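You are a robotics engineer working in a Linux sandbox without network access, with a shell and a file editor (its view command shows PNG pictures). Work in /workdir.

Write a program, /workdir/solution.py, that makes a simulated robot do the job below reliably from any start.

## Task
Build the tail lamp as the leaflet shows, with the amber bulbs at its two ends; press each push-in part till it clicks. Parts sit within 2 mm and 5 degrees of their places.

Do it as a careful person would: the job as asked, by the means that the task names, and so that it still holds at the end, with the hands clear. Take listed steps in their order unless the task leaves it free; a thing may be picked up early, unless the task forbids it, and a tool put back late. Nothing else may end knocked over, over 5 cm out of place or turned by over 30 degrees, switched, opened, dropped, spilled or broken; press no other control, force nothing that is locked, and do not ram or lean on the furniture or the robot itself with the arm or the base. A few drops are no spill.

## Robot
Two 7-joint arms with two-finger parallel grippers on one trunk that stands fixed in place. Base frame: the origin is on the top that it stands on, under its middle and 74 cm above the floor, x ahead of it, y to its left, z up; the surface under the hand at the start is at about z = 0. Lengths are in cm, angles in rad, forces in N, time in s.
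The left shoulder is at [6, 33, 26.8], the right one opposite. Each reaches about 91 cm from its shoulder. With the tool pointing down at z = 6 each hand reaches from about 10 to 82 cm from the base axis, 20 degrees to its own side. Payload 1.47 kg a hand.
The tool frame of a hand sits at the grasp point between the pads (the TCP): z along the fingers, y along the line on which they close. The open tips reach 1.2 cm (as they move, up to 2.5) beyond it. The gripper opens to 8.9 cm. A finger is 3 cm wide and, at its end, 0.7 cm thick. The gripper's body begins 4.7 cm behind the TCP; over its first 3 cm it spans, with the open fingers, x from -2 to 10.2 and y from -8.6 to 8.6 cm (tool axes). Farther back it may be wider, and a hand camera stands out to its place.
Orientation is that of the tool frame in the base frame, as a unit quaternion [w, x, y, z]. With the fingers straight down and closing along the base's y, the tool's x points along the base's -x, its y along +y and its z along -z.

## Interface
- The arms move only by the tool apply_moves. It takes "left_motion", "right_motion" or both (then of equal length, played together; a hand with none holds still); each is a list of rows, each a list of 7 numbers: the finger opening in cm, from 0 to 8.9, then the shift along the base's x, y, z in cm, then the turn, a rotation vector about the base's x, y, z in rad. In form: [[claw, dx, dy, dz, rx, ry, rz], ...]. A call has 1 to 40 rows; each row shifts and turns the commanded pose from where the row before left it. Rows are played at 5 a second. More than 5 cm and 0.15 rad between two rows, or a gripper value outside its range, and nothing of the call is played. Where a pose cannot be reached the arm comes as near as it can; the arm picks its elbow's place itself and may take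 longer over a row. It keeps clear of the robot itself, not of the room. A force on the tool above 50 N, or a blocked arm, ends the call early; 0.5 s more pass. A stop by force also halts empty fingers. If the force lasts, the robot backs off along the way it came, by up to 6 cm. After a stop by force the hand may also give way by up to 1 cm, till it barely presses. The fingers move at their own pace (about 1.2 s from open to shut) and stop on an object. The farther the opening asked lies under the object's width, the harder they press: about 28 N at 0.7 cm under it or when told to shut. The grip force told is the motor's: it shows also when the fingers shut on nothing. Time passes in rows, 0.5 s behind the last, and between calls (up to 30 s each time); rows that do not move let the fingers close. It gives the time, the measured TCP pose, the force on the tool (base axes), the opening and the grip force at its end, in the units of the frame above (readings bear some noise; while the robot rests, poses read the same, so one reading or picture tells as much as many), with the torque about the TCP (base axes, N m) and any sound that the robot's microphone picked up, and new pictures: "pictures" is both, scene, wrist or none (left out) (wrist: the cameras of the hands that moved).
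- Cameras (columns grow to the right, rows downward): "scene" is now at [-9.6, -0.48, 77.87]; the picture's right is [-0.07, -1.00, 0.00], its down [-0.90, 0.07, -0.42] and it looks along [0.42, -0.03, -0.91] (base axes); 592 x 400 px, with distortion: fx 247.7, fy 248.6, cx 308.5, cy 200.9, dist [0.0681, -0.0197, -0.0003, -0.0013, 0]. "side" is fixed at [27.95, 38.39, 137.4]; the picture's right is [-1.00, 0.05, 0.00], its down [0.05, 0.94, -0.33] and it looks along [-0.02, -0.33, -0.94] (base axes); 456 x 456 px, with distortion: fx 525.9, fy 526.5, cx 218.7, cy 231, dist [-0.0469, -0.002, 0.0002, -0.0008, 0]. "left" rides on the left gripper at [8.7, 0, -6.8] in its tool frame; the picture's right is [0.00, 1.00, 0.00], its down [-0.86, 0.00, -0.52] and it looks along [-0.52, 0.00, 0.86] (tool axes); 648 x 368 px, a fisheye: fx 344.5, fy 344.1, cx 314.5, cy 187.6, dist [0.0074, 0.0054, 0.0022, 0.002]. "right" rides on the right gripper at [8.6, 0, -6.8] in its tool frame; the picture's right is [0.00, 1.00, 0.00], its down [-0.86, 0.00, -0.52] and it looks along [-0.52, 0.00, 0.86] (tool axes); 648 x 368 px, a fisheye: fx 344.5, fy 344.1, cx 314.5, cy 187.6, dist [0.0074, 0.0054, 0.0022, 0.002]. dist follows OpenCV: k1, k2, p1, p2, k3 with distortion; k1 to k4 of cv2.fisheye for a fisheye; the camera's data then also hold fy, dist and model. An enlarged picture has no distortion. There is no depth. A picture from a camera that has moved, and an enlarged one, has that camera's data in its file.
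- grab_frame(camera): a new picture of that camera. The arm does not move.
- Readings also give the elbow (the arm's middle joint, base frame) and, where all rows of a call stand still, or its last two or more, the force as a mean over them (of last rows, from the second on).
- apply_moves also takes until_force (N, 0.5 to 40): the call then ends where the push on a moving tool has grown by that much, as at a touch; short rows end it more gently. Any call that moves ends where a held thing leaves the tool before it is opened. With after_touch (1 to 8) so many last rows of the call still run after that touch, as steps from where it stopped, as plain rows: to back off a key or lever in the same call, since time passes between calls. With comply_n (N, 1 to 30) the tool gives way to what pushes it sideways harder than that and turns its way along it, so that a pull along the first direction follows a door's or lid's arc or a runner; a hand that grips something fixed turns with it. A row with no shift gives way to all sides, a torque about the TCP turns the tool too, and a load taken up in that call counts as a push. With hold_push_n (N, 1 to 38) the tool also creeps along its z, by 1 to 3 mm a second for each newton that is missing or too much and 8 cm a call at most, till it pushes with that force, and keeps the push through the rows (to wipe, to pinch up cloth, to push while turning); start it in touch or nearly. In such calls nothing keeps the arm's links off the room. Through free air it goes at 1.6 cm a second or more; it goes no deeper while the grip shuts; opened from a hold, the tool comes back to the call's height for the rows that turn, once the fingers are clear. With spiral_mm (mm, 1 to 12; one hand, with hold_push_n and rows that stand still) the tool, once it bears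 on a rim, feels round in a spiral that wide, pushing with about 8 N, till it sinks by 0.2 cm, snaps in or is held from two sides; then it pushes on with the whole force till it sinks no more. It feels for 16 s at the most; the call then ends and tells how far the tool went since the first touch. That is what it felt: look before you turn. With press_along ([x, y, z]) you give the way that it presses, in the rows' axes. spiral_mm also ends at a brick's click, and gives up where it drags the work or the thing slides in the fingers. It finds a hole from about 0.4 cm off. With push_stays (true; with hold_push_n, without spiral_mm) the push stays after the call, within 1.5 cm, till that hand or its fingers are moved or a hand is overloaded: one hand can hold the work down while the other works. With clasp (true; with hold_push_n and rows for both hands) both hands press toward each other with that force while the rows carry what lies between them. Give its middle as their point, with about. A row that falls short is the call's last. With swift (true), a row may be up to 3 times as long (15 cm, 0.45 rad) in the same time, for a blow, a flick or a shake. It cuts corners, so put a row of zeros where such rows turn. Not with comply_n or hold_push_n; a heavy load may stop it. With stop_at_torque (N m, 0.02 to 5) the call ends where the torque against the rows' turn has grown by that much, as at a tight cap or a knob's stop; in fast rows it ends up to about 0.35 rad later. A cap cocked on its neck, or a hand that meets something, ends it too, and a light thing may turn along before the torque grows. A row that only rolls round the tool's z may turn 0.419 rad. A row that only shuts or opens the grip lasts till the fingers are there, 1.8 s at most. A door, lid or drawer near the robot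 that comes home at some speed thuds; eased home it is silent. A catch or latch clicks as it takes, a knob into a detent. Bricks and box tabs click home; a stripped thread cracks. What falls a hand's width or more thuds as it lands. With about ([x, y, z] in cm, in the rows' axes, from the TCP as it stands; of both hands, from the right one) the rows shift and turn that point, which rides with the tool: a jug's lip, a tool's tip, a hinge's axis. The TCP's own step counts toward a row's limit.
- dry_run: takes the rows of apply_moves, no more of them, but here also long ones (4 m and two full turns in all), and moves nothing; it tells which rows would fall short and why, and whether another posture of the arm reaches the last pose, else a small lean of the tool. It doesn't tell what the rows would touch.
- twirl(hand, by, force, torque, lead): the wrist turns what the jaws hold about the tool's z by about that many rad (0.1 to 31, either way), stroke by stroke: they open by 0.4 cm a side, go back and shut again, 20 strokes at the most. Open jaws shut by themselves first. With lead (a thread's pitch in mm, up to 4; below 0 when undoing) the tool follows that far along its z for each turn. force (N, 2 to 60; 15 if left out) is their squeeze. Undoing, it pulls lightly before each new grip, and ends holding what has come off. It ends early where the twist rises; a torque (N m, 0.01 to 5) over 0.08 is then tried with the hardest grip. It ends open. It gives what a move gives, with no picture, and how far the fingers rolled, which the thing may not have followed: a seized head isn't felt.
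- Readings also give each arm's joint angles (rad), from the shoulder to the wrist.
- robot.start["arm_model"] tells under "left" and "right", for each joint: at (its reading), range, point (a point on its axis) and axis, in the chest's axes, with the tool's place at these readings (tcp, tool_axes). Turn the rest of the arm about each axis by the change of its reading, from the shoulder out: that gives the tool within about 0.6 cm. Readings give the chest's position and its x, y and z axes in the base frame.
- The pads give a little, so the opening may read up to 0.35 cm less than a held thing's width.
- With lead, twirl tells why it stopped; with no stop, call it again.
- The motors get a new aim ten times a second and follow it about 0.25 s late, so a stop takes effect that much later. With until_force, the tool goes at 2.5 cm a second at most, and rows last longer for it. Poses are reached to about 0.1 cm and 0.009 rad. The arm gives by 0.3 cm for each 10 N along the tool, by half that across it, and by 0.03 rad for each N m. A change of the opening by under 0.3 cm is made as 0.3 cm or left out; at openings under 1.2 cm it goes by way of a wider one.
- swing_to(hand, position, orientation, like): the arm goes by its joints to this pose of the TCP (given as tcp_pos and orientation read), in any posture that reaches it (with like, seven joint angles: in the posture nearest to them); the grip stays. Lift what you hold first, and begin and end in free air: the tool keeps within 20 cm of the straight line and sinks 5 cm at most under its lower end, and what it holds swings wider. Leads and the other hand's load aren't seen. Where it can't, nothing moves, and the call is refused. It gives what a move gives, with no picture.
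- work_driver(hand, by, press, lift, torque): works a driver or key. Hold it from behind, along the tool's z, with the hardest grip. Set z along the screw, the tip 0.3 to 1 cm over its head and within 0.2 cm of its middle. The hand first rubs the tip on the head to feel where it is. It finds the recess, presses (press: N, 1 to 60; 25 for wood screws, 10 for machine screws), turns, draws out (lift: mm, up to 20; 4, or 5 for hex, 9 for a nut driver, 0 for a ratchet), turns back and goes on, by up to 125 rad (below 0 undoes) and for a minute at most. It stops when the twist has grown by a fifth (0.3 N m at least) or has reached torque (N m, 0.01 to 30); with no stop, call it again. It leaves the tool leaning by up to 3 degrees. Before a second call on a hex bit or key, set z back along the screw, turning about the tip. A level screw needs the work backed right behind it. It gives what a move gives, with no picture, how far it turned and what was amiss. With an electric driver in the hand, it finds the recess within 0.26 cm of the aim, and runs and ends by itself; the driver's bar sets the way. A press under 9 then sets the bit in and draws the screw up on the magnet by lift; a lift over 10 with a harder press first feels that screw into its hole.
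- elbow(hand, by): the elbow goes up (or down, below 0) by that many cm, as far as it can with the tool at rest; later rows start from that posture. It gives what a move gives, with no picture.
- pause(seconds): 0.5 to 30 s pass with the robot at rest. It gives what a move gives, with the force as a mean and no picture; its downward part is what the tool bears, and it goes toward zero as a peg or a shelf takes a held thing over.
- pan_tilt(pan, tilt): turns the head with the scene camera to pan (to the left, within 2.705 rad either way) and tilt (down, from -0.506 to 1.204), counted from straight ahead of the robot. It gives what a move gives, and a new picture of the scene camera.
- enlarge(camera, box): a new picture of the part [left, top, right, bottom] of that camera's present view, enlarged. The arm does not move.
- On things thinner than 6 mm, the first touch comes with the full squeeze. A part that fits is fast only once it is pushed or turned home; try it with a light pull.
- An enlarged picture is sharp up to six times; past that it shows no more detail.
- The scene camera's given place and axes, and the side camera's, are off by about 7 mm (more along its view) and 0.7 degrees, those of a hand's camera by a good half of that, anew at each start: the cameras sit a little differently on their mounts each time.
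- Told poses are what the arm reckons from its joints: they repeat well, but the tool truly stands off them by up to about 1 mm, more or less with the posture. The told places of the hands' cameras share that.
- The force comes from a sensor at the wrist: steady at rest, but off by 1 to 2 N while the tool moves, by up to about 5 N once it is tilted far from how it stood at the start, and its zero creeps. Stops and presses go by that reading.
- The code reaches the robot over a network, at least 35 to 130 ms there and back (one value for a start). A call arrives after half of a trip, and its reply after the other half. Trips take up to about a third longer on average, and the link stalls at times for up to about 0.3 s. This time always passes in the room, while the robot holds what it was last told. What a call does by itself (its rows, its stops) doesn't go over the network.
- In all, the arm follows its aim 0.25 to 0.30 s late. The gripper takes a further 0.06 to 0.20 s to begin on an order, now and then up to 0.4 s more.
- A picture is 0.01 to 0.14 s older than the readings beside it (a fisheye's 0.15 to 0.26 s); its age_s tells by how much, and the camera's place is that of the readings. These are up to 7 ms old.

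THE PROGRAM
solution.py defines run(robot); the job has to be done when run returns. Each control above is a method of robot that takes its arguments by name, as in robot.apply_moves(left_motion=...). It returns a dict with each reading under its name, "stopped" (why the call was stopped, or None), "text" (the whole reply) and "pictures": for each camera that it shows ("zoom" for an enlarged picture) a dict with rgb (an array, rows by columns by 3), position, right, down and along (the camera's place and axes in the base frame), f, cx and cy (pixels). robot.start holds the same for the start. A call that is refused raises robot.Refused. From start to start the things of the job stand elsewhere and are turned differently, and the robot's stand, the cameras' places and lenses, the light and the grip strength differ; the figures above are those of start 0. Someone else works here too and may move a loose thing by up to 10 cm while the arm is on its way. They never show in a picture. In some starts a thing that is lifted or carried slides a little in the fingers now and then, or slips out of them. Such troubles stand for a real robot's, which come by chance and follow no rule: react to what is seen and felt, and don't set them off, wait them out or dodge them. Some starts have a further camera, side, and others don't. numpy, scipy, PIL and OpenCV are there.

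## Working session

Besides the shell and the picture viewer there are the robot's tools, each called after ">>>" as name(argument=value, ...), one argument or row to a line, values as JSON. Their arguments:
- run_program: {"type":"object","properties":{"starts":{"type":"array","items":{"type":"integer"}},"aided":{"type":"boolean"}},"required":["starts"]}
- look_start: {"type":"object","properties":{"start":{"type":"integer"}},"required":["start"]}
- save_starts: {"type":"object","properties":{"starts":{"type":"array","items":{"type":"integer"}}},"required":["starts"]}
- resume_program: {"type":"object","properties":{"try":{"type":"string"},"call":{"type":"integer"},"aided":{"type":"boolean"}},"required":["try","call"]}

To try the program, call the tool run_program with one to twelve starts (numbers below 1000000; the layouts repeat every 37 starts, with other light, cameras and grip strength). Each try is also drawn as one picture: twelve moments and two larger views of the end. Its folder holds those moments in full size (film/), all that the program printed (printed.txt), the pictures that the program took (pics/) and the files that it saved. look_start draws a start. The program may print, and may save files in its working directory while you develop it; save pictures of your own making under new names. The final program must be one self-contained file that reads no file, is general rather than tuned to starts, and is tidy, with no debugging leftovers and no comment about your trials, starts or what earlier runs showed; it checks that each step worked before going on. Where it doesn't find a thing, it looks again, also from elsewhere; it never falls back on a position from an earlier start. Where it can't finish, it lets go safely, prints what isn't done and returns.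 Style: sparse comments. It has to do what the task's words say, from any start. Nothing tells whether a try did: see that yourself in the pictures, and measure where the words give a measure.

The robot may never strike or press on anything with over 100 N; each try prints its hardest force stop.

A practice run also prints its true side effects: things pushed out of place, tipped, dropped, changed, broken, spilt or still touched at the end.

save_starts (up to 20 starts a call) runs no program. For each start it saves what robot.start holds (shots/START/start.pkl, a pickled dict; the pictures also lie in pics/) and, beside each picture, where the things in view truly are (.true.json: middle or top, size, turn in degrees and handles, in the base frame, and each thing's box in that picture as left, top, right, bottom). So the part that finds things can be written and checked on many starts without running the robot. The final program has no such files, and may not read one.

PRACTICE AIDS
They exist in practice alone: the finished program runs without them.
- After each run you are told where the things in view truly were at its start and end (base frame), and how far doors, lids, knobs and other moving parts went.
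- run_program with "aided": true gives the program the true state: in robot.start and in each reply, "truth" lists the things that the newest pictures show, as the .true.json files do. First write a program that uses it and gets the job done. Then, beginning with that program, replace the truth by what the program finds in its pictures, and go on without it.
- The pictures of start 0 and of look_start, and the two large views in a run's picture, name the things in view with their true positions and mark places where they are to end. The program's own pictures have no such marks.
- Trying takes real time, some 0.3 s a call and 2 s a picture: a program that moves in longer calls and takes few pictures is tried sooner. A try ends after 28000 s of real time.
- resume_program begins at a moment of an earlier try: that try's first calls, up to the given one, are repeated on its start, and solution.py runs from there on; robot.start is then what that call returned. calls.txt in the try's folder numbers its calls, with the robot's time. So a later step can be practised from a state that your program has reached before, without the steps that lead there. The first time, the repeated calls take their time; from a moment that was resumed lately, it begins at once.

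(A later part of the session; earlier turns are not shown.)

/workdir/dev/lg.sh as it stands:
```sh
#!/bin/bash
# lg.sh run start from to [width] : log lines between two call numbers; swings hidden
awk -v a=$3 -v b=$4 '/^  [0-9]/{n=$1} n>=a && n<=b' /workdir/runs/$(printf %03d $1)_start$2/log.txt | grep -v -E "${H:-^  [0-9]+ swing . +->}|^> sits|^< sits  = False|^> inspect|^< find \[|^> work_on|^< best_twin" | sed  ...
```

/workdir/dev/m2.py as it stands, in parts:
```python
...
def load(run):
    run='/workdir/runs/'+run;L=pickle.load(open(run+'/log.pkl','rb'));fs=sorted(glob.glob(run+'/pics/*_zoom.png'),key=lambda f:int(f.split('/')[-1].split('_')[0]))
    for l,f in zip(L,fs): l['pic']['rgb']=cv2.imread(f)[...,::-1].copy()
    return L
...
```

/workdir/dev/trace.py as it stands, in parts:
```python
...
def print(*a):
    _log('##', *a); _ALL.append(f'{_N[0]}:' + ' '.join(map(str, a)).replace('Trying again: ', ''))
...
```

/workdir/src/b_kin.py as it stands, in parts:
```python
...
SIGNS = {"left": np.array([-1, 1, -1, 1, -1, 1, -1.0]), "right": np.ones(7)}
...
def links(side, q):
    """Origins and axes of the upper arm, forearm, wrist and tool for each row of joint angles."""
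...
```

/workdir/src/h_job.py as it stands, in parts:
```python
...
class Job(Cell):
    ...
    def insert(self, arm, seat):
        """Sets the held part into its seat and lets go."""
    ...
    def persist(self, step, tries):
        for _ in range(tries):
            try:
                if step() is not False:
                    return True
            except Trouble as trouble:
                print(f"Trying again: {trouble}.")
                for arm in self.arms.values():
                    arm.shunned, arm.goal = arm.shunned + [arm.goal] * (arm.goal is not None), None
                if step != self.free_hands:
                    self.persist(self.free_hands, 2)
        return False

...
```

>>> run_program(
  starts=[12,9,4,16,0,1,3,7],
  aided=true,
)

```text
start 12: the program ran to its end; ended at 1698 s after 861 calls; force stops 1, the hardest at 50 N; side effects: none; picture: runs/018_start12/film.png
truly, at the start (base frame, cm): tail lamp housing middle [32.6, 0.2, 1.9], turned -83.0 degrees; reflector cup middle [47.8, 38.2, 1.8], turned -90.0 degrees; reflector cup middle [47.8, 31.2, 1.8], turned -90.0 degrees; reflector cup middle [39.4, 41.7, 1.8], turned 86.0 degrees; reflector cup middle [47.5, 24.0, 1.8], turned 127.0 degrees; steel collar middle [37.3, 32.8, 2.0], turned 172.0 degrees; steel collar middle [37.0, 27.2, 2.0], turned 12.0 degrees; amber bulb middle [33.8, 28.7, 3.0], turned -90.0 degrees; clear bulb middle [31.8, 43.0, 1.9], turned 107.0 degrees; clear bulb middle [30.9, 34.5, 2.8], turned -103.0 degrees; amber bulb middle [25.3, 23.9, 2.8], turned 148.0 degrees; small plate bulb middle [40.8, 23.7, 2.3], turned -90.0 degrees; red lens middle [52.2, -31.3, 3.2], turned 67.0 degrees; indicator lens middle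 [40.2, -24.2, 3.2], turned -89.0 degrees; indicator lens middle [40.2, -39.2, 3.2], turned -139.0 degrees; small plate lens middle [51.6, -42.6, 2.2], turned 90.0 degrees
truly, at the end (base frame, cm): tail lamp housing middle [32.6, 0.2, 1.9], turned -83.0 degrees; reflector cup middle [33.7, -9.0, 3.7], turned -123.0 degrees; reflector cup middle [32.9, -2.5, 3.7], turned -168.0 degrees; reflector cup middle [31.4, 9.4, 3.7], turned 19.0 degrees; reflector cup middle [32.2, 3.0, 3.7], turned 52.0 degrees; steel collar middle [30.8, 14.4, 2.7], turned -43.0 degrees; steel collar middle [34.3, -14.0, 2.7], turned -13.0 degrees; amber bulb middle [31.4, 9.4, 4.8], turned 96.0 degrees; clear bulb middle [32.2, 2.9, 4.8], turned -83.0 degrees; clear bulb middle [32.9, -2.5, 4.8], turned 97.0 degrees; amber bulb middle [33.7, -9.0, 4.8], turned -83.0 degrees; small plate bulb middle [27.3, -0.4, 4.1], turned 102.0 degrees; red lens middle [32.6, 0.2, 5.1], turned -83.0 degrees; indicator lens middle [33.7, -9.0, 5.1], turned 98.0 degrees; indicator lens middle [31.4, 9.4, 5.1], turned 97.0 degrees; small plate lens middle [51.6, -42.6, 2.2], turned 90.0 degrees
861 calls 172 pics 2168s cpu 99s 209MB | 284:fingers missed clear bulb. 295:clear bulb is not where it was. 483:a pose is out of reach. 494:a pose is out of reach. 505:a pose is out of reach. 516:a pose is out of reach. 527:a pose is out of reach. 538:a pose is out of reach. 538:GAVE UP 610:round reflector cannot be fitted as it is held. 625:there is no free way for arm. 748:fingers find no way to press grommet. 861:The tail lamp is built.

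start 9: the program ran to its end; ended at 1687 s after 829 calls; force stops 1, the hardest at 63 N; side effects: none; picture: runs/018_start9/film.png
truly, at the start (base frame, cm): tail lamp housing middle [34.5, 4.0, 1.9], turned -89.0 degrees; reflector cup middle [45.8, 26.1, 1.8], turned 52.0 degrees; reflector cup middle [43.8, 33.4, 1.8], turned 3.0 degrees; reflector cup middle [34.9, 48.3, 1.4], turned 163.0 degrees; reflector cup middle [35.8, 36.2, 1.8], turned -90.0 degrees; steel collar middle [19.9, 24.7, 1.0], turned 7.0 degrees; steel collar middle [33.8, 31.5, 2.0], turned 19.0 degrees; amber bulb middle [26.6, 34.1, 2.8], turned -174.0 degrees; clear bulb middle [32.5, 42.4, 2.8], turned 147.0 degrees; clear bulb middle [25.8, 39.4, 2.8], turned -171.0 degrees; amber bulb middle [25.6, 28.9, 2.8], turned -50.0 degrees; small plate bulb middle [38.7, 24.4, 1.2], turned 29.0 degrees; red lens middle [47.4, -24.9, 3.0], turned 85.0 degrees; indicator lens middle [33.6, -19.6, 3.2], turned -93.0 degrees; indicator lens middle [19.6, -17.9, 3.2], turned -3.0 degrees; small plate lens middle [32.4, -36.3, 2.5], turned 10.0 degrees
truly, at the end (base frame, cm): tail lamp housing middle [34.5, 4.0, 1.9], turned -89.0 degrees; reflector cup middle [34.3, 13.3, 3.7], turned 128.0 degrees; reflector cup middle [34.5, 6.8, 3.7], turned 50.0 degrees; reflector cup middle [34.6, 1.3, 3.7], turned 15.0 degrees; reflector cup middle [34.7, -5.3, 3.7], turned -77.0 degrees; steel collar middle [19.9, 24.7, 1.0], turned 7.0 degrees; steel collar middle [34.1, 18.4, 2.7], turned 96.0 degrees; amber bulb middle [34.3, 13.3, 4.8], turned 92.0 degrees; clear bulb middle [34.4, 6.8, 4.8], turned -89.0 degrees; clear bulb middle [34.6, 1.3, 4.8], turned -89.0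 degrees; amber bulb middle [34.7, -5.3, 4.8], turned 92.0 degrees; small plate bulb middle [29.2, 3.9, 4.1], turned -94.0 degrees; red lens middle [34.5, 4.0, 5.1], turned -89.0 degrees; indicator lens middle [34.7, -5.3, 5.1], turned 91.0 degrees; indicator lens middle [34.3, 13.3, 5.1], turned -89.0 degrees; small plate lens middle [29.2, 3.9, 4.4], turned -89.0 degrees
829 calls 169 pics 2173s cpu 118s 210MB | ngers find no way to press grommet. 628:fingers find no way to grommet. 637:fingers find no way to grommet. 646:fingers find no way to grommet. 655:fingers find no way to grommet. 664:fingers find no way to grommet. 664:GAVE UP 712:fingers missed steel collar. 732:fingers missed steel collar. 753:fingers missed steel collar. 756:arm stopped: stopped (left hand): force on tool passed its limit at 63 N (readings are from after stop) (hand on robot's body); commanded pose is now measured one. 773:fingers missed steel collar. 793:fingers missed steel collar. 794:GAVE UP 829:The tail lamp is built.

start 4: the program ran to its end; ended at 1394 s after 709 calls; force stops 0; side effects: none; picture: runs/018_start4/film.png
truly, at the start (base frame, cm): tail lamp housing middle [33.5, -4.1, 1.9], turned 178.0 degrees; reflector cup middle [51.6, 34.8, 1.8], turned -164.0 degrees; reflector cup middle [46.9, 19.4, 1.5], turned -9.0 degrees; reflector cup middle [40.8, 38.2, 1.8], turned -90.0 degrees; reflector cup middle [40.8, 31.2, 1.8], turned -90.0 degrees; steel collar middle [39.3, 19.7, 1.0], turned -142.0 degrees; steel collar middle [52.3, 20.4, 1.1], turned 16.0 degrees; amber bulb middle [20.1, 27.8, 1.0], turned 110.0 degrees; clear bulb middle [34.4, 43.2, 1.9], turned 63.0 degrees; clear bulb middle [33.8, 33.7, 3.0], turned -90.0 degrees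; amber bulb middle [32.1, 24.5, 2.8], turned -162.0 degrees; small plate bulb middle [40.8, 23.7, 2.3], turned -90.0 degrees; red lens middle [50.1, -29.9, 3.2], turned -66.0 degrees; indicator lens middle [35.3, -31.5, 3.2], turned -18.0 degrees; indicator lens middle [36.5, -41.4, 3.2], turned -48.0 degrees; small plate lens middle [50.9, -40.7, 2.5], turned 103.0 degrees
truly, at the end (base frame, cm): tail lamp housing middle [33.5, -4.1, 1.9], turned 178.0 degrees; reflector cup middle [42.7, -4.5, 3.7], turned -1.0 degrees; reflector cup middle [30.7, -4.1, 3.7], turned -88.0 degrees; reflector cup middle [24.2, -3.8, 3.7], turned -152.0 degrees; reflector cup middle [36.2, -4.3, 3.7], turned 43.0 degrees; steel collar middle [47.8, -4.7, 2.7], turned -30.0 degrees; steel collar middle [19.2, -3.6, 2.7], turned 5.0 degrees; amber bulb middle [24.2, -3.8, 4.8], turned -2.0 degrees; clear bulb middle [30.7, -4.0, 4.8], turned -4.0 degrees; clear bulb middle [36.2, -4.2, 4.8], turned -2.0 degrees; amber bulb middle [42.8, -4.5, 4.8], turned 177.0 degrees; small plate bulb middle [33.7, 1.2, 4.1], turned -5.0 degrees; red lens middle [33.5, -4.1, 5.1], turned -2.0 degrees; indicator lens middle [24.2, -3.8, 5.1], turned -2.0 degrees; indicator lens middle [42.8, -4.5, 5.1], turned -2.0 degrees; small plate lens middle [33.7, 1.2, 4.4], turned 178.0 degrees
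709 calls 140 pics 1820s cpu 77s 213MB | 493:a pose is out of reach. 668:relay cannot be fitted as it is held. 709:The tail lamp is built.

start 16: the program ran to its end; ended at 2165 s after 1034 calls; force stops 0; side effects: none; picture: runs/018_start16/film.png
truly, at the start (base frame, cm): tail lamp housing middle [24.6, 3.6, 1.9], turned 146.0 degrees; reflector cup middle [46.9, 46.5, 1.5], turned 45.0 degrees; reflector cup middle [44.0, 27.8, 1.8], turned 107.0 degrees; reflector cup middle [35.8, 43.2, 1.8], turned -90.0 degrees; reflector cup middle [35.8, 36.2, 1.8], turned -90.0 degrees; steel collar middle [20.5, 27.6, 2.0], turned -123.0 degrees; steel collar middle [26.0, 26.4, 2.0], turned -162.0 degrees; amber bulb middle [25.9, 37.3, 1.9], turned -136.0 degrees; clear bulb middle [28.8, 43.7, 3.0], turned -90.0 degrees; clear bulb middle [28.8, 38.7, 3.0], turned -90.0 degrees; amber bulb middle [32.4, 27.3, 2.8], turned -151.0 degrees; small plate bulb middle [35.8, 28.7, 2.3], turned -90.0 degrees; red lens middle [42.7, -22.4, 3.2], turned -93.0 degrees; indicator lens middle [18.0, -19.9, 2.9], turned -172.0 degrees; indicator lens middle [33.6, -28.0, 3.2], turned -93.0 degrees; small plate lens middle [38.8, -35.9, 2.5], turned 68.0 degrees
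truly, at the end (base frame, cm): tail lamp housing middle [24.6, 3.6, 1.9], turned 146.0 degrees; reflector cup middle [22.3, 5.1, 3.7], turned -172.0 degrees; reflector cup middle [32.3, -1.6, 3.7], turned 58.0 degrees; reflector cup middle [16.9, 8.8, 3.7], turned -155.0 degrees; reflector cup middle [26.8, 2.0, 3.7], turned 119.0 degrees; steel collar middle [36.4, -4.5, 2.7], turned 24.0 degrees; steel collar middle [12.8, 11.5, 2.1], turned 163.0 degrees; amber bulb middle [16.9, 8.8, 4.8], turned 143.0 degrees; clear bulb middle [22.3, 5.1, 4.8], turned -36.0 degrees; clear bulb middle [26.6, 2.0, 4.8], turned 86.0 degrees; amber bulb middle [32.3, -1.6, 4.8], turned -36.0 degrees; small plate bulb middle [27.5, 8.0, 4.1], turned 139.0 degrees; red lens middle [24.6, 3.6, 5.1], turned 146.0 degrees; indicator lens middle [16.9, 8.8, 5.1], turned 146.0 degrees; indicator lens middle [32.3, -1.6, 5.1], turned -34.0 degrees; small plate lens middle [27.5, 8.0, 4.4], turned 146.0 degrees
1034 calls 208 pics 2801s cpu 182s 207MB | 19:hand met something on its way down. 524:GAVE UP 629:arm found no way. 784:fingers find no way to grommet. 832:fingers find no way to grommet. 841:fingers find no way to grommet. 850:fingers find no way to grommet. 859:fingers find no way to grommet. 868:fingers find no way to grommet. 877:fingers find no way to grommet. 877:GAVE UP 933:a pose is out of reach. 951:steel collar does not go home. 960:fingers find no way to steel collar. 970:fingers find no way to steel collar. 980:fingers find no way to steel collar. 1002:steel collar does not go home. 1002:GAVE UP 1034:The tail lamp is built.

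start 0: the program ran to its end; ended at 1803 s after 956 calls; force stops 0; side effects: none; picture: runs/018_start0/film.png
truly, at the start (base frame, cm): tail lamp housing middle [25.2, -4.4, 1.9], turned 155.0 degrees; reflector cup middle [38.7, 29.3, 1.8], turned -94.0 degrees; reflector cup middle [42.8, 26.2, 1.8], turned -90.0 degrees; reflector cup middle [35.8, 33.2, 1.8], turned -90.0 degrees; reflector cup middle [41.6, 18.0, 1.8], turned 106.0 degrees; steel collar middle [22.8, 23.7, 2.2], turned -90.0 degrees; steel collar middle [25.0, 20.2, 1.5], turned 111.0 degrees; amber bulb middle [28.8, 23.7, 3.0], turned -90.0 degrees; clear bulb middle [30.8, 33.2, 2.8], turned 51.0 degrees; clear bulb middle [28.8, 28.7, 3.0], turned -90.0 degrees; amber bulb middle [31.4, 15.3, 2.8], turned 148.0 degrees; small plate bulb middle [35.8, 18.7, 2.3], turned -90.0 degrees; red lens middle [43.6, -25.7, 3.2], turned 89.0 degrees; indicator lens middle [33.9, -28.3, 3.2], turned -83.0 degrees; indicator lens middle [35.0, -37.0, 3.2], turned -83.0 degrees; small plate lens middle [41.7, -38.6, 2.5], turned 65.0 degrees
truly, at the end (base frame, cm): tail lamp housing middle [25.2, -4.4, 1.9], turned 155.0 degrees; reflector cup middle [16.8, -0.5, 3.7], turned 136.0 degrees; reflector cup middle [27.8, -5.5, 3.7], turned -175.0 degrees; reflector cup middle [35.8, 33.3, 1.8], turned -91.0 degrees; reflector cup middle [33.7, -8.3, 3.7], turned 36.0 degrees; steel collar middle [12.3, 1.7, 2.1], turned -95.0 degrees; steel collar middle [38.2, -10.5, 2.7], turned -103.0 degrees; amber bulb middle [33.6, -8.4, 4.8], turned -26.0 degrees; clear bulb middle [27.7, -5.6, 4.8], turned -25.0 degrees; clear bulb middle [22.7, -3.2, 4.8], turned 156.0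 degrees; amber bulb middle [16.8, -0.4, 4.8], turned -24.0 degrees; small plate bulb middle [27.5, 0.4, 4.1], turned 161.0 degrees; red lens middle [25.2, -4.4, 5.1], turned 155.0 degrees; indicator lens middle [33.6, -8.4, 5.1], turned -25.0 degrees; indicator lens middle [16.8, -0.4, 5.1], turned 154.0 degrees; small plate lens middle [27.5, 0.4, 4.4], turned 155.0 degrees
956 calls 187 pics 2134s cpu 118s 210MB | 8:fingers met something beside reflector cup. 219:GAVE UP 232:fingers met something beside reflector cup. 246:fingers met something beside reflector cup. 522:a pose is out of reach. 619:fingers missed grommet. 668:fingers missed grommet. 689:arm found no way. 711:arm found no way. 730:arm found no way. 750:arm found no way. 768:fingers missed grommet. 769:GAVE UP 824:steel collar cannot be fitted as it is held. 872:steel collar does not go home. 888:steel collar does not go home. 906:steel collar does not go home. 919:fingers find no way to steel collar. 919:GAVE UP 956:The tail lamp is built.

start 1: the program ran to its end; ended at 1953 s after 1037 calls; force stops 0; side effects: none; picture: runs/018_start1/film.png
truly, at the start (base frame, cm): tail lamp housing middle [25.4, -5.7, 1.9], turned 33.0 degrees; reflector cup middle [44.5, 38.0, 1.5], turned 81.0 degrees; reflector cup middle [46.2, 22.5, 1.8], turned -54.0 degrees; reflector cup middle [34.3, 38.0, 1.5], turned -27.0 degrees; reflector cup middle [32.6, 20.4, 1.8], turned -5.0 degrees; steel collar middle [47.9, 15.7, 0.6], turned -101.0 degrees; steel collar middle [32.8, 15.4, 2.0], turned -15.0 degrees; amber bulb middle [26.2, 22.7, 2.8], turned -72.0 degrees; clear bulb middle [28.8, 33.7, 3.0], turned -90.0 degrees; clear bulb middle [32.0, 29.8, 2.8], turned -171.0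 degrees; amber bulb middle [25.1, 12.9, 1.0], turned 171.0 degrees; small plate bulb middle [39.8, 15.7, 2.1], turned 75.0 degrees; red lens middle [44.8, -32.5, 3.2], turned -93.0 degrees; indicator lens middle [36.1, -27.8, 3.2], turned -116.0 degrees; indicator lens middle [47.8, -48.0, 2.8], turned -34.0 degrees; small plate lens middle [39.4, -45.7, 2.5], turned -129.0 degrees
truly, at the end (base frame, cm): tail lamp housing middle [25.4, -5.7, 1.9], turned 33.0 degrees; reflector cup middle [33.2, -0.7, 3.7], turned 175.0 degrees; reflector cup middle [17.6, -10.8, 3.7], turned 158.0 degrees; reflector cup middle [27.7, -4.2, 3.7], turned -116.0 degrees; reflector cup middle [23.0, -7.2, 3.7], turned 103.0 degrees; steel collar middle [20.1, 7.1, 0.6], turned 87.0 degrees; steel collar middle [13.4, -13.4, 2.7], turned -8.0 degrees; amber bulb middle [17.6, -10.7, 4.8], turned -146.0 degrees; clear bulb middle [28.3, -3.8, 4.9], turned 21.0 degrees; clear bulb middle [23.1, -7.2, 4.8], turned -147.0 degrees; amber bulb middle [25.1, 12.9, 1.0], turned 171.0 degrees; small plate bulb middle [28.3, -10.1, 4.3], turned -147.0 degrees; red lens middle [25.4, -5.7, 5.1], turned -147.0 degrees; indicator lens middle [17.6, -10.7, 5.1], turned -147.0 degrees; indicator lens middle [33.2, -0.6, 5.1], turned 33.0 degrees; small plate lens middle [28.3, -10.1, 4.4], turned 32.0 degrees
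1037 calls 210 pics 2271s cpu 184s 208MB | UP 765:fingers find no way to grommet. 774:fingers find no way to grommet. 783:fingers find no way to grommet. 792:fingers find no way to grommet. 801:fingers find no way to grommet. 810:fingers find no way to grommet. 810:GAVE UP 871:there is no free way for arm. 890:arm found no way. 903:there is no free way for arm. 914:there is no free way for arm. 933:arm found no way. 933:GAVE UP 948:fingers missed relay. 965:fingers missed relay. 979:there is no good view of a place. 996:fingers missed relay. 1013:fingers missed relay. 1034:fingers missed relay. 1035:GAVE UP 1037:The tail lamp is built.

start 3: the program ran to its end; ended at 1610 s after 822 calls; force stops 0; side effects: none; picture: runs/018_start3/film.png
truly, at the start (base frame, cm): tail lamp housing middle [40.5, -6.0, 1.9], turned -82.0 degrees; reflector cup middle [52.8, 38.2, 1.4], turned -173.0 degrees; reflector cup middle [53.1, 28.6, 1.5], turned -48.0 degrees; reflector cup middle [39.1, 35.1, 1.8], turned 56.0 degrees; reflector cup middle [41.2, 26.1, 1.8], turned -90.0 degrees; steel collar middle [50.5, 16.8, 2.0], turned 54.0 degrees; steel collar middle [51.6, 20.7, 2.0], turned -124.0 degrees; amber bulb middle [31.6, 25.4, 2.8], turned -1.0 degrees; clear bulb middle [32.5, 34.8, 2.8], turned -22.0 degrees; clear bulb middle [34.2, 28.6, 3.0], turned -90.0 degrees; amber bulb middle [34.4, 11.8, 1.0], turned -1.0 degrees; small plate bulb middle [43.9, 19.5, 2.1], turned -59.0 degrees; red lens middle [52.9, -34.7, 3.0], turned 128.0 degrees; indicator lens middle [38.6, -29.6, 3.2], turned -90.0 degrees; indicator lens middle [42.0, -38.0, 3.2], turned -4.0 degrees; small plate lens middle [51.0, -45.5, 2.5], turned -108.0 degrees
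truly, at the end (base frame, cm): tail lamp housing middle [40.5, -6.0, 1.9], turned -82.0 degrees; reflector cup middle [40.9, -8.6, 3.7], turned 79.0 degrees; reflector cup middle [41.8, -15.2, 3.7], turned -173.0 degrees; reflector cup middle [40.1, -3.2, 3.7], turned 64.0 degrees; reflector cup middle [39.2, 3.2, 3.7], turned 9.0 degrees; steel collar middle [38.5, 8.2, 2.7], turned -179.0 degrees; steel collar middle [42.5, -20.1, 2.7], turned -69.0 degrees; amber bulb middle [39.2, 3.3, 4.8], turned -82.0 degrees; clear bulb middle [40.1, -3.2, 4.8], turned 96.0 degrees; clear bulb middle [40.9, -8.7, 4.8], turned 98.0 degrees; amber bulb middle [24.2, 8.2, 1.0], turned -90.0 degrees; small plate bulb middle [35.3, -6.7, 4.1], turned 93.0 degrees; red lens middle [40.5, -6.0, 5.1], turned -82.0 degrees; indicator lens middle [41.8, -15.1, 5.2], turned 98.0 degrees; indicator lens middle [39.2, 3.3, 5.1], turned -82.0 degrees; small plate lens middle [35.3, -6.7, 4.4], turned -82.0 degrees
822 calls 171 pics 2011s cpu 116s 205MB | 256:a pose is out of reach. 267:a pose is out of reach. 278:a pose is out of reach. 289:a pose is out of reach. 300:a pose is out of reach. 300:GAVE UP 492:a pose is out of reach. 573:grommet cannot be fitted as it is held. 636:fingers find no way to press grommet. 652:fingers missed grommet. 663:fingers find no way to grommet. 672:fingers find no way to grommet. 681:fingers find no way to grommet. 690:fingers find no way to grommet. 690:GAVE UP 751:fingers find no way to press steel collar. 822:The tail lamp is built.

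start 7: the program ran to its end; ended at 1764 s after 913 calls; force stops 3, the hardest at 121 N; side effects: none; picture: runs/018_start7/film.png
truly, at the start (base frame, cm): tail lamp housing middle [25.9, 1.3, 1.9], turned 161.0 degrees; reflector cup middle [47.7, 32.1, 1.5], turned 106.0 degrees; reflector cup middle [44.5, 24.0, 1.8], turned -127.0 degrees; reflector cup middle [33.6, 40.3, 1.8], turned 53.0 degrees; reflector cup middle [35.8, 31.2, 1.8], turned -90.0 degrees; steel collar middle [17.9, 27.8, 1.1], turned -33.0 degrees; steel collar middle [19.7, 19.0, 0.6], turned 11.0 degrees; amber bulb middle [28.8, 28.7, 3.0], turned -90.0 degrees; clear bulb middle [26.3, 41.1, 2.8], turned -105.0 degrees; clear bulb middle [28.8, 33.7, 3.0], turned -90.0 degrees; amber bulb middle [33.1, 23.0, 2.8], turned 66.0 degrees; small plate bulb middle [38.3, 21.6, 2.1], turned -36.0 degrees; red lens middle [41.4, -24.0, 3.2], turned -81.0 degrees; indicator lens middle [27.4, -21.2, 3.2], turned 48.0 degrees; indicator lens middle [33.2, -35.6, 3.2], turned -65.0 degrees; small plate lens middle [40.4, -41.9, 1.3], turned -17.0 degrees
truly, at the end (base frame, cm): tail lamp housing middle [25.9, 1.3, 1.9], turned 161.0 degrees; reflector cup middle [28.6, 0.4, 3.7], turned 27.0 degrees; reflector cup middle [34.7, -1.6, 3.7], turned 34.0 degrees; reflector cup middle [23.3, 2.1, 3.7], turned -70.0 degrees; reflector cup middle [17.1, 4.3, 3.7], turned 177.0 degrees; steel collar middle [39.5, -3.3, 2.7], turned -42.0 degrees; steel collar middle [19.7, 19.0, 0.6], turned 11.0 degrees; amber bulb middle [34.7, -1.7, 4.8], turned 163.0 degrees; clear bulb middle [23.3, 2.2, 4.8], turned 162.0 degrees; clear bulb middle [28.5, 0.4, 4.8],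 turned -18.0 degrees; amber bulb middle [17.1, 4.2, 4.8], turned 162.0 degrees; small plate bulb middle [27.6, 6.3, 4.1], turned 168.0 degrees; red lens middle [25.9, 1.3, 5.1], turned 161.0 degrees; indicator lens middle [17.1, 4.2, 5.1], turned -19.0 degrees; indicator lens middle [34.7, -1.7, 5.1], turned 161.0 degrees; small plate lens middle [27.6, 6.3, 4.4], turned -18.0 degrees
913 calls 175 pics 2186s cpu 100s 242MB | here is no free way for arm. 629:arm found no way. 650:arm found no way. 652:arm stopped: stopped (right hand): force on tool passed its limit at 111 N (readings are from after stop); commanded pose is now measured one. 652:GAVE UP 736:fingers met something beside steel collar. 789:fingers met something beside steel collar. 807:fingers met something beside steel collar. 824:fingers met something beside steel collar. 841:fingers met something beside steel collar. 859:fingers met something beside steel collar. 875:fingers met something beside steel collar. 876:GAVE UP 913:The tail lamp is built.
```

```bash
cd /workdir && for s in 12 9 4 16 0 1 3 7; do echo "== $s"; awk '/^  [0-9]/{n=$1} /^##/{printf "%s:%s ", n, $0}' runs/018_start$s/log.txt | sed 's/## //g; s/Trying again: //g; s/the //g' | cut -c1-1500; echo; done; grep -h "limit at" runs/018_*/log.txt | cut -c1-220
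```

```text
== 12
284:fingers missed clear bulb. 293:clear bulb is not where it was. 483:a pose is out of reach. 494:a pose is out of reach. 505:a pose is out of reach. 516:a pose is out of reach. 527:a pose is out of reach. 538:a pose is out of reach. 538:GAVE UP 608:round reflector cannot be fitted as it is held. 625:there is no free way for arm. 748:fingers find no way to press grommet. 861:The tail lamp is built. 

== 9
427:small lens does not find its seat. 501:a pose is out of reach. 517:round reflector cannot be fitted as it is held. 617:fingers find no way to press grommet. 626:fingers find no way to grommet. 635:fingers find no way to grommet. 644:fingers find no way to grommet. 653:fingers find no way to grommet. 662:fingers find no way to grommet. 662:GAVE UP 712:fingers missed steel collar. 732:fingers missed steel collar. 753:fingers missed steel collar. 756:arm stopped: stopped (left hand): force on tool passed its limit at 63 N (readings are from after stop) (hand on robot's body); commanded pose is now measured one. 773:fingers missed steel collar. 793:fingers missed steel collar. 794:GAVE UP 829:The tail lamp is built. 

== 4
493:a pose is out of reach. 666:relay cannot be fitted as it is held. 709:The tail lamp is built. 

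== 16
284:fingers met something beside amber bulb. 352:clear bulb slipped out. 376:hand met something on its way down. 419:clear bulb does not find its seat. 459:clear bulb does not find its seat. 492:hand met something on its way down. 519:hand met something on its way down. 524:GAVE UP 629:arm found no way. 782:fingers find no way to grommet. 830:fingers find no way to grommet. 839:fingers find no way to grommet. 848:fingers find no way to grommet. 857:fingers find no way to grommet. 866:fingers find no way to grommet. 875:fingers find no way to grommet. 875:GAVE UP 933:a pose is out of reach. 951:steel collar does not go home. 958:fingers find no way to steel collar. 968:fingers find no way to steel collar. 978:fingers find no way to steel collar. 1002:steel collar does not go home. 1002:GAVE UP 1034:The tail lamp is built. 

== 0
103:fingers met something beside reflector cup. 148:reflector cup is not where it was. 162:fingers met something beside reflector cup. 176:fingers met something beside reflector cup. 190:fingers met something beside reflector cup. 204:fingers met something beside reflector cup. 218:fingers met something beside reflector cup. 219:GAVE UP 232:fingers met something beside reflector cup. 246:fingers met something beside reflector cup. 522:a pose is out of reach. 619:fingers missed grommet. 668:fingers missed grommet. 689:arm found no way. 711:arm found no way. 730:arm found no way. 750:arm found no way. 768:fingers missed grommet. 769:GAVE UP 822:steel collar cannot be fitted as it is held. 872:steel collar does not go home. 888:steel collar does not go home. 906:steel collar does not go home. 917:fingers find no way to steel collar. 917:GAVE UP 956:The tail lamp is built. 

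== 1
241:fingers met something beside amber bulb. 257:fingers met something beside amber bulb. 273:fingers met something beside amber bulb. 289:fingers met something beside amber bulb. 306:fingers met something beside amber bulb. 322:fingers met something beside amber bulb. 323:GAVE UP 413:arm found no way. 443:clear bulb slipped out. 469:fingers find no way to clear bulb. 478:clear bulb is not where it was. 478:GAVE UP 505:fingers find no way to press small bulb. 516:fingers find no way to press small bulb. 527:fingers find no way to press small bulb. 538:fingers find no way to press small bulb. 549:fingers find no way to press small bulb. 560:fingers find no way to press small bulb. 560:GAVE UP 597:a pose is out of reach. 683:there is no good view of a place. 715:there is no good view of a place. 715:there is no good view of a place. 715:there is no good view of a place. 715:there is no good view of a place. 715:there is no good view of a place. 715:there is no good view of a place. 715:GAVE UP 763:fingers find no way to grommet. 772:fingers find no way to grommet. 781:fingers find no way to grommet. 790:fingers find no way to grommet. 799:fingers find no way to grommet. 808:fingers find no way to grommet. 808:GAVE UP 871:there is no free way for arm. 890:arm found no way. 903:there is no free way for arm. 914:there is no free way for arm. 933:arm found no way. 933:GAVE UP 948:fingers missed relay. 965:fingers missed relay. 979:there is no good view of a place. 996:fingers misse

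== 3
256:a pose is out of reach. 267:a pose is out of reach. 278:a pose is out of reach. 289:a pose is out of reach. 300:a pose is out of reach. 300:GAVE UP 492:a pose is out of reach. 571:grommet cannot be fitted as it is held. 636:fingers find no way to press grommet. 652:fingers missed grommet. 661:fingers find no way to grommet. 670:fingers find no way to grommet. 679:fingers find no way to grommet. 688:fingers find no way to grommet. 688:GAVE UP 751:fingers find no way to press steel collar. 822:The tail lamp is built. 

== 7
481:arm found no way. 494:fingers met something beside round reflector. 531:round reflector cannot be fitted as it is held. 579:a pose is out of reach. 599:arm found no way. 611:there is no free way for arm. 629:arm found no way. 650:arm found no way. 652:arm stopped: stopped (right hand): force on tool passed its limit at 111 N (readings are from after stop); commanded pose is now measured one. 652:GAVE UP 736:fingers met something beside steel collar. 789:fingers met something beside steel collar. 807:fingers met something beside steel collar. 824:fingers met something beside steel collar. 841:fingers met something beside steel collar. 859:fingers met something beside steel collar. 875:fingers met something beside steel collar. 876:GAVE UP 913:The tail lamp is built. 

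  697 apply l [0. 0. 0.] hold_push_n=32 -> [30.31 14.91  5.68] t0 F[ 0.1  0.1 -0.3] w0.00 g23 HEARD snap STOP  the force on the tool passed its limit at 50 N (the readings are from 
  651 apply r [0. 0. 0.]  -> [ 29.9  -20.12  50.97] t137 F[-25.1  19.4 -17.4] w7.66 g0  STOP  the force on the tool passed its limit at 121 N (the readings are fro 
  652 swing r   -> [32.18 -9.3  46.21] t139 F[ 42.2  94.3 -13.3] w7.56 g0  STOP  the force on the tool passed its limit at 111 N (the readings are fro 
## Trying again: the arm stopped: stopped (right hand): the force on the tool passed its limit at 111 N (the readings are from after the stop); the commanded pose is now the measured one.
  721 apply l [0. 0. 0.] hold_push_n=32 -> [12.41  5.86  5.66] t0 F[-0.4  0.1  1.9] w0.00 g22 HEARD snap STOP  the force on the tool passed its limit at 50 N (the readings are from 
  756 swing l   -> [19.47 24.84 11.41] t62 F[ 1.7  0.2 -0.2] w8.52 g1  STOP  the force on the tool passed its limit at 63 N (the readings are from 
## Trying again: the arm stopped: stopped (left hand): the force on the tool passed its limit at 63 N (the readings are from after the stop) (hand on the robot's body); the commanded pose is now the measured one.
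```

```bash
cd /workdir && H=zzzz dev/lg.sh 18 7 560 655 190 | grep -v "^< find\|^< best\|^< sits\|^> sits" | head -120
```

```text
 560 r [0 0 0] hold_push_n=8 spiral_mm=3 -> [33.24 4.83 5.62] t18 F[-1 2.9 5.4] w3.17 g24 [-0.01, -0.14, -0.02]
 561 r [0 0 0] hold_push_n=5 -> [33.25 4.84 5.63] t18 F[-0.2 2.2 4 ] w3.17 g25 
 562 r [0 0 0] -> [33.24 4.85 5.63] t18 F[0.1 0.2 0.2] w3.76 g0 
 563 r [0 0 6.15] -> [33.27 4.6 11.54] t19 F[0.4 0.2 0.1] w3.76 g0 
> press right round reflector {[-5.84 -5.34 1.8 ] t0 y0}
 564 r [0 0 0] -> [33.27 4.59 11.54] t19 F[0.4 0.1 0 ] w0.00 g23 
 565 swing r -> [33.18 4.61 11.13] t0 F[-0.3 0.6 0.1] w0.00 g23 
 566 r [0 0 -5.47]  -> [33.18 4.66 6.26] t0 F[-0.1 0.7 0.8] w0.00 g22 STOP touch 
 567 r [0 0 0] hold_push_n=32 -> [33.2 4.7 6.08] t1 F[-2.1 -1.5 30.6] w0.00 g22 HEARD snap 
 568 r [0.38 0.53 6.63] -> [33.16 4.59 11.03] t1 F[0 0.4 0.1] w0.00 g22 
< press = True
 569 r [0 0 0] -> [33.16 4.59 11 ] t1 F[0 0.5 0.1] w8.84 g0 
 570 swing r -> [27.34 -33.23 13.17] t17 F[0.6 1.1 0.2] w8.84 g0 
 573 swing r -> [27.38 -38.06 13.06] t17 F[0.5 1.2 0.3] w8.84 g0 
 576 swing r -> [23.57 -35.56 12.96] t17 F[0.5 1.3 0.8] w8.84 g0 
< inspect = [right [V119 V120 V121]] <round reflector [24 -32.34 1.8 ] t37 y-2 s0.52>
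< direct <round reflector [24 -32.34 1.8 ] t37 y-2 s0.52> {[22.09 8.33 1.8 ] t0 y161} = [3.63 {[-0.1 0.57 3.87] t170 y100} 3.18 {[22.09 8.33 2.05] t0 y-28}] pitch -10 tip [-0.17 0.99 1.44] p
> pick right <round reflector [24 -32.34 1.8 ] t37 y-2 s0.52> {[-0.1 0.57 3.87] t170 y100} 3.18
 579 r [0 0 0] -> [23.61 -35.58 12.98] t17 F[0.8 1.4 0.5] w3.89 g0 
## Trying again: a pose is out of reach.
 580 r [0 0 0] -> [23.61 -35.58 12.97] t17 F[0.7 1.2 0.5] w8.88 g0 
 581 swing r -> [25.23 -32.22 12.91] t17 F[0.6 1.2 0.1] w8.88 g0 
 584 swing r -> [28.99 -34.72 13.16] t17 F[0.6 0.9 0.6] w8.88 g0 
 587 swing r -> [28.98 -29.75 13.06] t17 F[0.8 0.9 0.3] w8.88 g0 
< inspect = [right [V122 V123 V124]] <round reflector [24 -32.34 1.81] t36 y-2 s0.52>
< direct <round reflector [24 -32.34 1.81] t36 y-2 s0.52> {[22.09 8.33 1.8 ] t0 y161} = [3.62 {[-0.1 0.57 3.87] t170 y-80} 3.18 {[22.09 8.33 2.05] t0 y-29}] pitch 10 tip [-0.18 0.99 1.44] pi
> pick right <round reflector [24 -32.34 1.81] t36 y-2 s0.52> {[-0.1 0.57 3.87] t170 y-80} 3.18
 590 r [0 0 0] -> [28.95 -29.78 13.09] t17 F[0.6 0.9 0.5] w3.89 g0 
 591 swing_to REFUSED it found no way there; nothing moved
 591 swing r -> [28.95 -29.78 13.09] t17 F[0.6 0.9 0.5] w3.89 g0 
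 592 swing r -> [22.68 -33.03 12.11] t31 F[0.5 1.8 0.9] w3.89 g0 
 593 swing_to REFUSED it found no way there; nothing moved
 593 swing r -> [22.68 -33.03 12.11] t31 F[0.5 1.8 0.9] w3.89 g0 
 594 swing r -> [21.79 -32.96 12.09] t38 F[-0.3 2 1.2] w3.89 g0 
 595 swing_to REFUSED it found no way there; nothing moved
 595 swing r -> [21.79 -32.96 12.09] t38 F[-0.3 2 1.2] w3.89 g0 
 596 swing r -> [21.96 -33.08 12.29] t42 F[-0.8 2 1.3] w3.89 g0 
 597 swing_to REFUSED it found no way there; nothing moved
 597 swing r -> [21.96 -33.08 12.29] t42 F[-0.8 2 1.3] w3.89 g0 
 598 swing r -> [22.19 -33.27 12.37] t43 F[-1.5 2.3 1.3] w3.89 g0 
 599 swing_to REFUSED it found no way there; nothing moved
 599 swing r -> [22.19 -33.27 12.37] t43 F[-1.5 2.3 1.3] w3.89 g0 
## Trying again: the arm found no way.
 600 r [0 0 0] -> [22.22 -33.28 12.42] t43 F[-1.3 1.9 1.5] w8.88 g0 
 601 swing r -> [33.43 -28.52 19.09] t32 F[-0.5 2.1 1 ] w8.88 g0 
 602 swing r -> [29.01 -29.7 13.13] t17 F[0.4 1 0.6] w8.88 g0 
 605 swing r -> [29 -34.66 13.1 ] t17 F[0.3 0.9 0.5] w8.88 g0 
 608 swing r -> [25.21 -32.18 12.95] t17 F[0.5 0.9 0.5] w8.88 g0 
< inspect = [right [V125 V126 V127]] <round reflector [23.99 -32.36 1.82] t37 y-2 s0.52>
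< direct <round reflector [23.99 -32.36 1.82] t37 y-2 s0.52> {[22.09 8.33 1.8 ] t0 y161} = [3.92 {[0.2 0.56 3.77] t170 y-110} 3.18 {[22.09 8.33 2.05] t0 y1}] pitch 10 tip [0.35 0.96 1.34] pi
> pick right <round reflector [23.99 -32.36 1.82] t37 y-2 s0.52> {[0.2 0.56 3.77] t170 y-110} 3.18
 611 r [0 0 0] -> [25.2 -32.18 12.94] t17 F[0.5 1 0.5] w3.83 g0 
## Trying again: there is no free way for the arm.
 612 r [0 0 0] -> [25.2 -32.18 12.93] t17 F[0.6 0.9 0.6] w8.88 g0 
 613 swing r -> [25.21 -32.2 12.93] t17 F[0.7 0.8 0.6] w8.88 g0 
 616 swing r -> [28.96 -34.68 13.14] t17 F[0.6 0.8 0.6] w8.88 g0 
 619 swing r -> [28.94 -29.72 13.13] t17 F[0.4 1 0.4] w8.88 g0 
< inspect = [right [V128 V129 V130]] <round reflector [23.98 -32.36 1.8 ] t36 y-2 s0.52>
< direct <round reflector [23.98 -32.36 1.8 ] t36 y-2 s0.52> {[22.09 8.33 1.8 ] t0 y161} = [5.07 {[-0.1 0.57 3.87] t170 y100} 3.18 {[22.09 8.33 2.05] t0 y-29}] pitch -10 tip [-0.18 0.99 1.44
> pick right <round reflector [23.98 -32.36 1.8 ] t36 y-2 s0.52> {[-0.1 0.57 3.87] t170 y100} 3.18
 622 r [0 0 0] -> [28.94 -29.7 13.13] t17 F[0.6 1 0.7] w3.93 g0 
 623 swing r -> [31.42 -21.88 23.75] t46 F[-0.9 2.6 1.6] w3.93 g0 
 624 swing_to REFUSED it found no way there; nothing moved
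 624 swing r -> [31.42 -21.88 23.75] t46 F[-0.9 2.6 1.6] w3.93 g0 
 625 swing r -> [28.28 -28.97 17.64] t46 F[-1 2.3 1.9] w3.93 g0 
 626 swing_to REFUSED it found no way there; nothing moved
 626 swing r -> [28.28 -28.97 17.64] t46 F[-1 2.3 1.9] w3.93 g0 
 627 swing_to REFUSED it found no way there; nothing moved
 627 swing r -> [28.28 -28.97 17.64] t46 F[-1 2.3 1.9] w3.93 g0 
 628 swing_to REFUSED it found no way there; nothing moved
 628 swing r -> [28.28 -28.97 17.64] t46 F[-1 2.3 1.9] w3.93 g0 
 629 swing_to REFUSED it found no way there; nothing moved
 629 swing r -> [28.28 -28.97 17.64] t46 F[-1 2.3 1.9] w3.93 g0 
## Trying again: the arm found no way.
 630 r [0 0 0] -> [28.25 -28.98 17.65] t46 F[-1.1 2.5 1.9] w8.88 g0 
 631 swing r -> [25.49 -33.26 12.86] t17 F[0.3 0.9 0.7] w8.88 g0 
 634 swing r -> [31.94 -27.23 17.52] t9 F[0 1 0.5] w8.88 g0 
 635 swing r -> [29.5 -32.27 12 ] t17 F[0.3 1.2 0.5] w8.88 g0 
 638 swing r -> [27.46 -29.56 13.1 ] t17 F[0.5 0.8 0.7] w8.88 g0 
< inspect = [right [V131 V132 V133]] <round reflector [24 -32.36 1.81] t36 y-2 s0.52>
< direct <round reflector [24 -32.36 1.81] t36 y-2 s0.52> {[22.09 8.33 1.8 ] t0 y161} = [5.40 {[0.13 0.38 3.74] t170 y-109} 3.18 {[22.09 8.33 2.05] t0 y1}] pitch 10 tip [0.28 0.78 1.31] pick
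> pick right <round reflector [24 -32.36 1.81] t36 y-2 s0.52> {[0.13 0.38 3.74] t170 y-109} 3.18
 641 r [0 0 0] -> [27.47 -29.58 13.08] t17 F[0.6 0.8 0.7] w3.83 g0 
 642 swing r -> [15.43 -21.52 58.67] t107 F[1.3 2.7 5.6] w3.83 g0 
 643 swing_to REFUSED it found no way there; nothing moved
 643 swing r -> [15.43 -21.52 58.67] t107 F[1.3 2.7 5.6] w3.83 g0 
 644 swing_to REFUSED it found no way there; nothing moved
 644 swing r -> [15.43 -21.52 58.67] t107 F[1.3 2.7 5.6] w3.83 g0 
 645 swing r -> [20.32 -23.27 57.29] t117 F[1.2 3 6.3] w3.83 g0 
 646 swing r -> [24.55 -24.28 55.14] t126 F[0.7 2.6 6.5] w3.83 g0 
 647 swing_to REFUSED it found no way there; nothing moved
 647 swing r -> [24.55 -24.28 55.14] t126 F[0.7 2.6 6.5] w3.83 g0 
 648 swing r -> [27.8 -24.78 52.66] t131 F[0.5 2.7 6.8] w3.83 g0 
 649 swing_to REFUSED it found no way there; nothing moved
 649 swing r -> [27.8 -24.78 52.66] t131 F[0.5 2.7 6.8] w3.83 g0 
 650 swing_to REFUSED it found no way there; nothing moved
 650 swing r -> [27.8 -24.78 52.66] t131 F[0.5 2.7 6.8] w3.83 g0 
## Trying again: the arm found no way.
 651 r [0 0 0] -> [29.9 -20.12 50.97] t137 F[-25.1 19.4 -17.4] w7.66 g0 STOP the force on the tool passed its limit at 121 N (the readings are fro 
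 652 swing r -> [32.18 -9.3 46.21] t139 F[42.2 94.3 -13.3] w7.56 g0 STOP the force on the tool passed its limit at 111 N (the readings are fro 
## Trying again: the arm stopped: stopped (right hand): the force on the tool passed its limit at 111 N (the readings are from after the stop); the commanded pose is now the measured one.
## GAVE UP
 653 swing r -> [33 -28.03 29.99] t0 F[-0.4 0.7 0.2] w7.56 g0 
 654 l [0 0 0] -> [33.01 30.98 30 ] t0 F[-0.5 -0.7 0.1] w8.84 g0 
 655 swing l -> [25.38 49.05 11.5 ] t0 F[-0.2 -0.5 0.2] w8.84 g0 
```

```bash
cd /workdir && cat > dev/sw.py <<'E'
import sys, glob, pickle, numpy as np
sys.path.insert(0,'/workdir'); import solution as S
np.set_printoptions(precision=2, suppress=True, linewidth=200)
ok=[];bad=[]
for f in sorted(glob.glob('runs/*/swings.pkl')):
    for side,q0,goal,q1,oth in pickle.load(open(f,'rb')):
        goal=np.array(goal); sg=S.SIGNS[side]
        (bad if np.abs(q0-q1).max()<0.004 and np.abs(goal-q1).max()>0.03 else ok).append((f[5:-11],side,q0*sg,goal*sg,q1*sg))
if __name__=='__main__':
    print(len(ok),len(bad))
    G=np.array([o[4] for o in ok]); print('ok min',G.min(0),'max',G.max(0))
    d=np.array([np.abs(o[4]-o[3]).max() for o in ok]); print('dev from like',np.percentile(d,[50,90,99,100]))
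    seen=[]
    for f,side,q0,goal,q1 in bad:
        if any(np.abs(goal-s).max()<0.12 for s in seen): continue
        seen.append(goal)
        o,a=S.links('right',goal)
        near=np.abs(G-goal)[:,:6].max(1)
        print(f[4:],side[0],goal,'step%.1f'%np.abs(goal-q0).max(),'tcp',o[0,3].round(0),'t%.0f'%np.degrees(np.arccos(-a[0,3,2,2])),'near%.2f'%near.min())
E
python3 dev/sw.py
```

```text
2137 78
ok min [-2.11 -1.51 -2.51  1.06 -2.35 -0.55 -2.94] max [2.1  1.77 2.18 2.97 1.89 3.03 2.86]
dev from like [0.02 0.07 0.22 1.01]
start0 l [-1.32  1.03  2.13  2.89 -0.65  1.78  0.37] step0.6 tcp [ 15. -29.  12.] t38 near0.09
start0 l [ 1.57 -1.24 -1.06  2.9  -0.67  1.81  0.62] step1.0 tcp [ 15. -29.  12.] t32 near0.17
start0 l [-0.96 -1.39  1.11  2.89  0.73  1.92 -0.72] step1.8 tcp [ 15. -30.  12.] t31 near0.21
start0 l [-0.81 -1.33  0.99  2.9   0.65  1.87 -0.66] step0.1 tcp [ 16. -29.  13.] t29 near0.15
start0 l [-0.88  0.87  1.62  2.64 -0.57  1.85 -2.6 ] step1.4 tcp [ 16. -28.  11.] t58 near0.06
start1 l [-0.36  0.11 -1.02  2.2   0.12  0.89  1.17] step2.5 tcp [ 15. -78.  15.] t0 near0.02
start1 l [ 1.   -0.19 -1.41  2.36 -0.13  0.63 -0.67] step0.7 tcp [ 49. -51.  16.] t13 near0.03
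start1 l [ 1.68  0.61 -1.85  2.96 -0.65  0.78  2.36] step1.6 tcp [ 20. -56.  11.] t61 near0.38
start1 l [ 1.44  0.52 -1.75  2.84 -0.78  0.87  1.95] step0.4 tcp [ 21. -59.  12.] t64 near0.13
start1 l [-0.59 -0.8  -1.5   2.94  0.45  0.74 -2.5 ] step1.0 tcp [ 18. -58.  12.] t66 near0.22
start1 l [-0.15 -0.68 -1.02  2.73 -0.71  0.95  1.51] step0.0 tcp [ 19. -61.  12.] tnan near0.05
start1 l [-0.7  -0.84 -1.36  2.94  0.55  0.8  -2.36] step0.1 tcp [ 18. -59.  16.] t70 near0.11
start1 r [ 1.53  1.66 -2.21  2.95  0.77  2.01  1.17] step0.8 tcp [ 17. -37.  13.] t17 near0.02
start12 l [-0.26  0.57 -0.79  1.69  0.93  1.95 -0.04] step2.8 tcp [ 45. -55.  20.] t56 near0.01
start12 r [-0.98  0.05  0.73  2.26 -0.05  0.84  2.4 ] step0.2 tcp [ 49. -44.  14.] t0 near0.07
start12 r [-0.81  0.1   0.67  2.21 -0.09  0.85 -1.66] step0.1 tcp [ 52. -40.  14.] t0 near0.02
start12 r [-0.12 -0.35  0.96  2.58  0.4   0.82  0.52] step1.1 tcp [30. -7. 12.] t0 near0.02
start12 r [-0.29 -0.05  1.32  2.32 -0.    0.94  1.07] step0.5 tcp [27.  2. 14.] t6 near0.05
start16 l [ 0.64  0.56 -1.63  2.43  1.1   1.51 -2.7 ] step0.8 tcp [ 36. -51.  12.] t40 near0.06
start16 r [-0.19 -1.18  0.91  2.73  0.63  1.67  2.75] step1.3 tcp [ 18. -18.  17.] t17 near0.15
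start16 r [ 0.46  0.59  1.26  2.04 -0.91  1.48 -0.42] step0.8 tcp [16.  9. 12.] t30 near0.18
start16 l [ 0.03 -0.86 -1.01  2.75 -0.8   1.1   1.76] step3.9 tcp [ 22. -57.  13.] tnan near0.02
start16 l [-0.36 -1.    0.72  2.92  0.46  1.42  0.37] step0.0 tcp [ 21. -29.  13.] t17 near0.02
start16 l [-0.97 -0.73 -1.11  2.92  1.33  1.74  2.4 ] step1.9 tcp [ 19. -56.  41.] t125 near0.01
start4 l [ 1.1   0.65 -1.22  1.71  0.5   2.32 -0.  ] step1.6 tcp [ 35. -21.  26.] t62 near0.05
start4 l [-1.22 -0.28  0.69  2.18 -1.06  0.57 -1.33] step1.4 tcp [ 51. -65.  38.] t61 near0.05
start7 r [-0.85 -0.71  1.16  2.73  0.46  1.6   2.7 ] step1.1 tcp [ 18. -28.  12.] t43 near0.10
start7 r [-0.87 -0.7   1.11  2.72  0.46  1.59  2.56] step0.1 tcp [ 19. -28.  12.] t41 near0.05
start7 r [-1.84 -1.02  0.96  2.93  0.95  1.92 -0.32] step1.1 tcp [ 23. -34.  12.] t45 near0.20
start7 r [-1.86 -1.04  0.98  2.93  0.96  1.95  2.8 ] step2.2 tcp [ 23. -34.  12.] t45 near0.22
start7 r [-1.7  -0.97  0.94  2.83  0.96  1.95  2.27] step0.5 tcp [ 26. -32.  15.] t45 near0.16
start7 r [-1.62 -0.93  0.92  2.78  0.96  1.94  2.  ] step0.3 tcp [ 27. -30.  16.] t46 near0.08
start7 r [-1.58 -0.91  0.9   2.76  0.96  1.94  1.87] step0.1 tcp [ 28. -30.  17.] t46 near0.04
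start7 r [ 0.86  0.16 -1.18  2.34  1.55  2.97 -1.72] step0.7 tcp [ 30. -25.  50.] t134 near0.34
start7 r [ 0.64 -0.15 -0.82  2.32  1.49  2.82 -1.95] step0.4 tcp [ 25. -24.  55.] t126 near0.03
start7 r [ 0.72  0.08 -1.01  2.34  1.53  2.93 -1.78] step0.2 tcp [ 29. -25.  51.] t134 near0.17
start7 l [-0.92 -0.43  1.2   2.1  -0.87  1.26 -0.94] step0.6 tcp [ 52. -34.  39.] t70 near0.04
start9 l [-0.93 -0.01 -0.12  2.47  0.04  0.38  2.06] step0.4 tcp [ 29. -74.  13.] t17 near0.10/workdir/dev/sw.py:19: RuntimeWarning: invalid value encountered in arccos
  print(f[4:],side[0],goal,'step%.1f'%np.abs(goal-q0).max(),'tcp',o[0,3].round(0),'t%.0f'%np.degrees(np.arccos(-a[0,3,2,2])),'near%.2f'%near.min())
```

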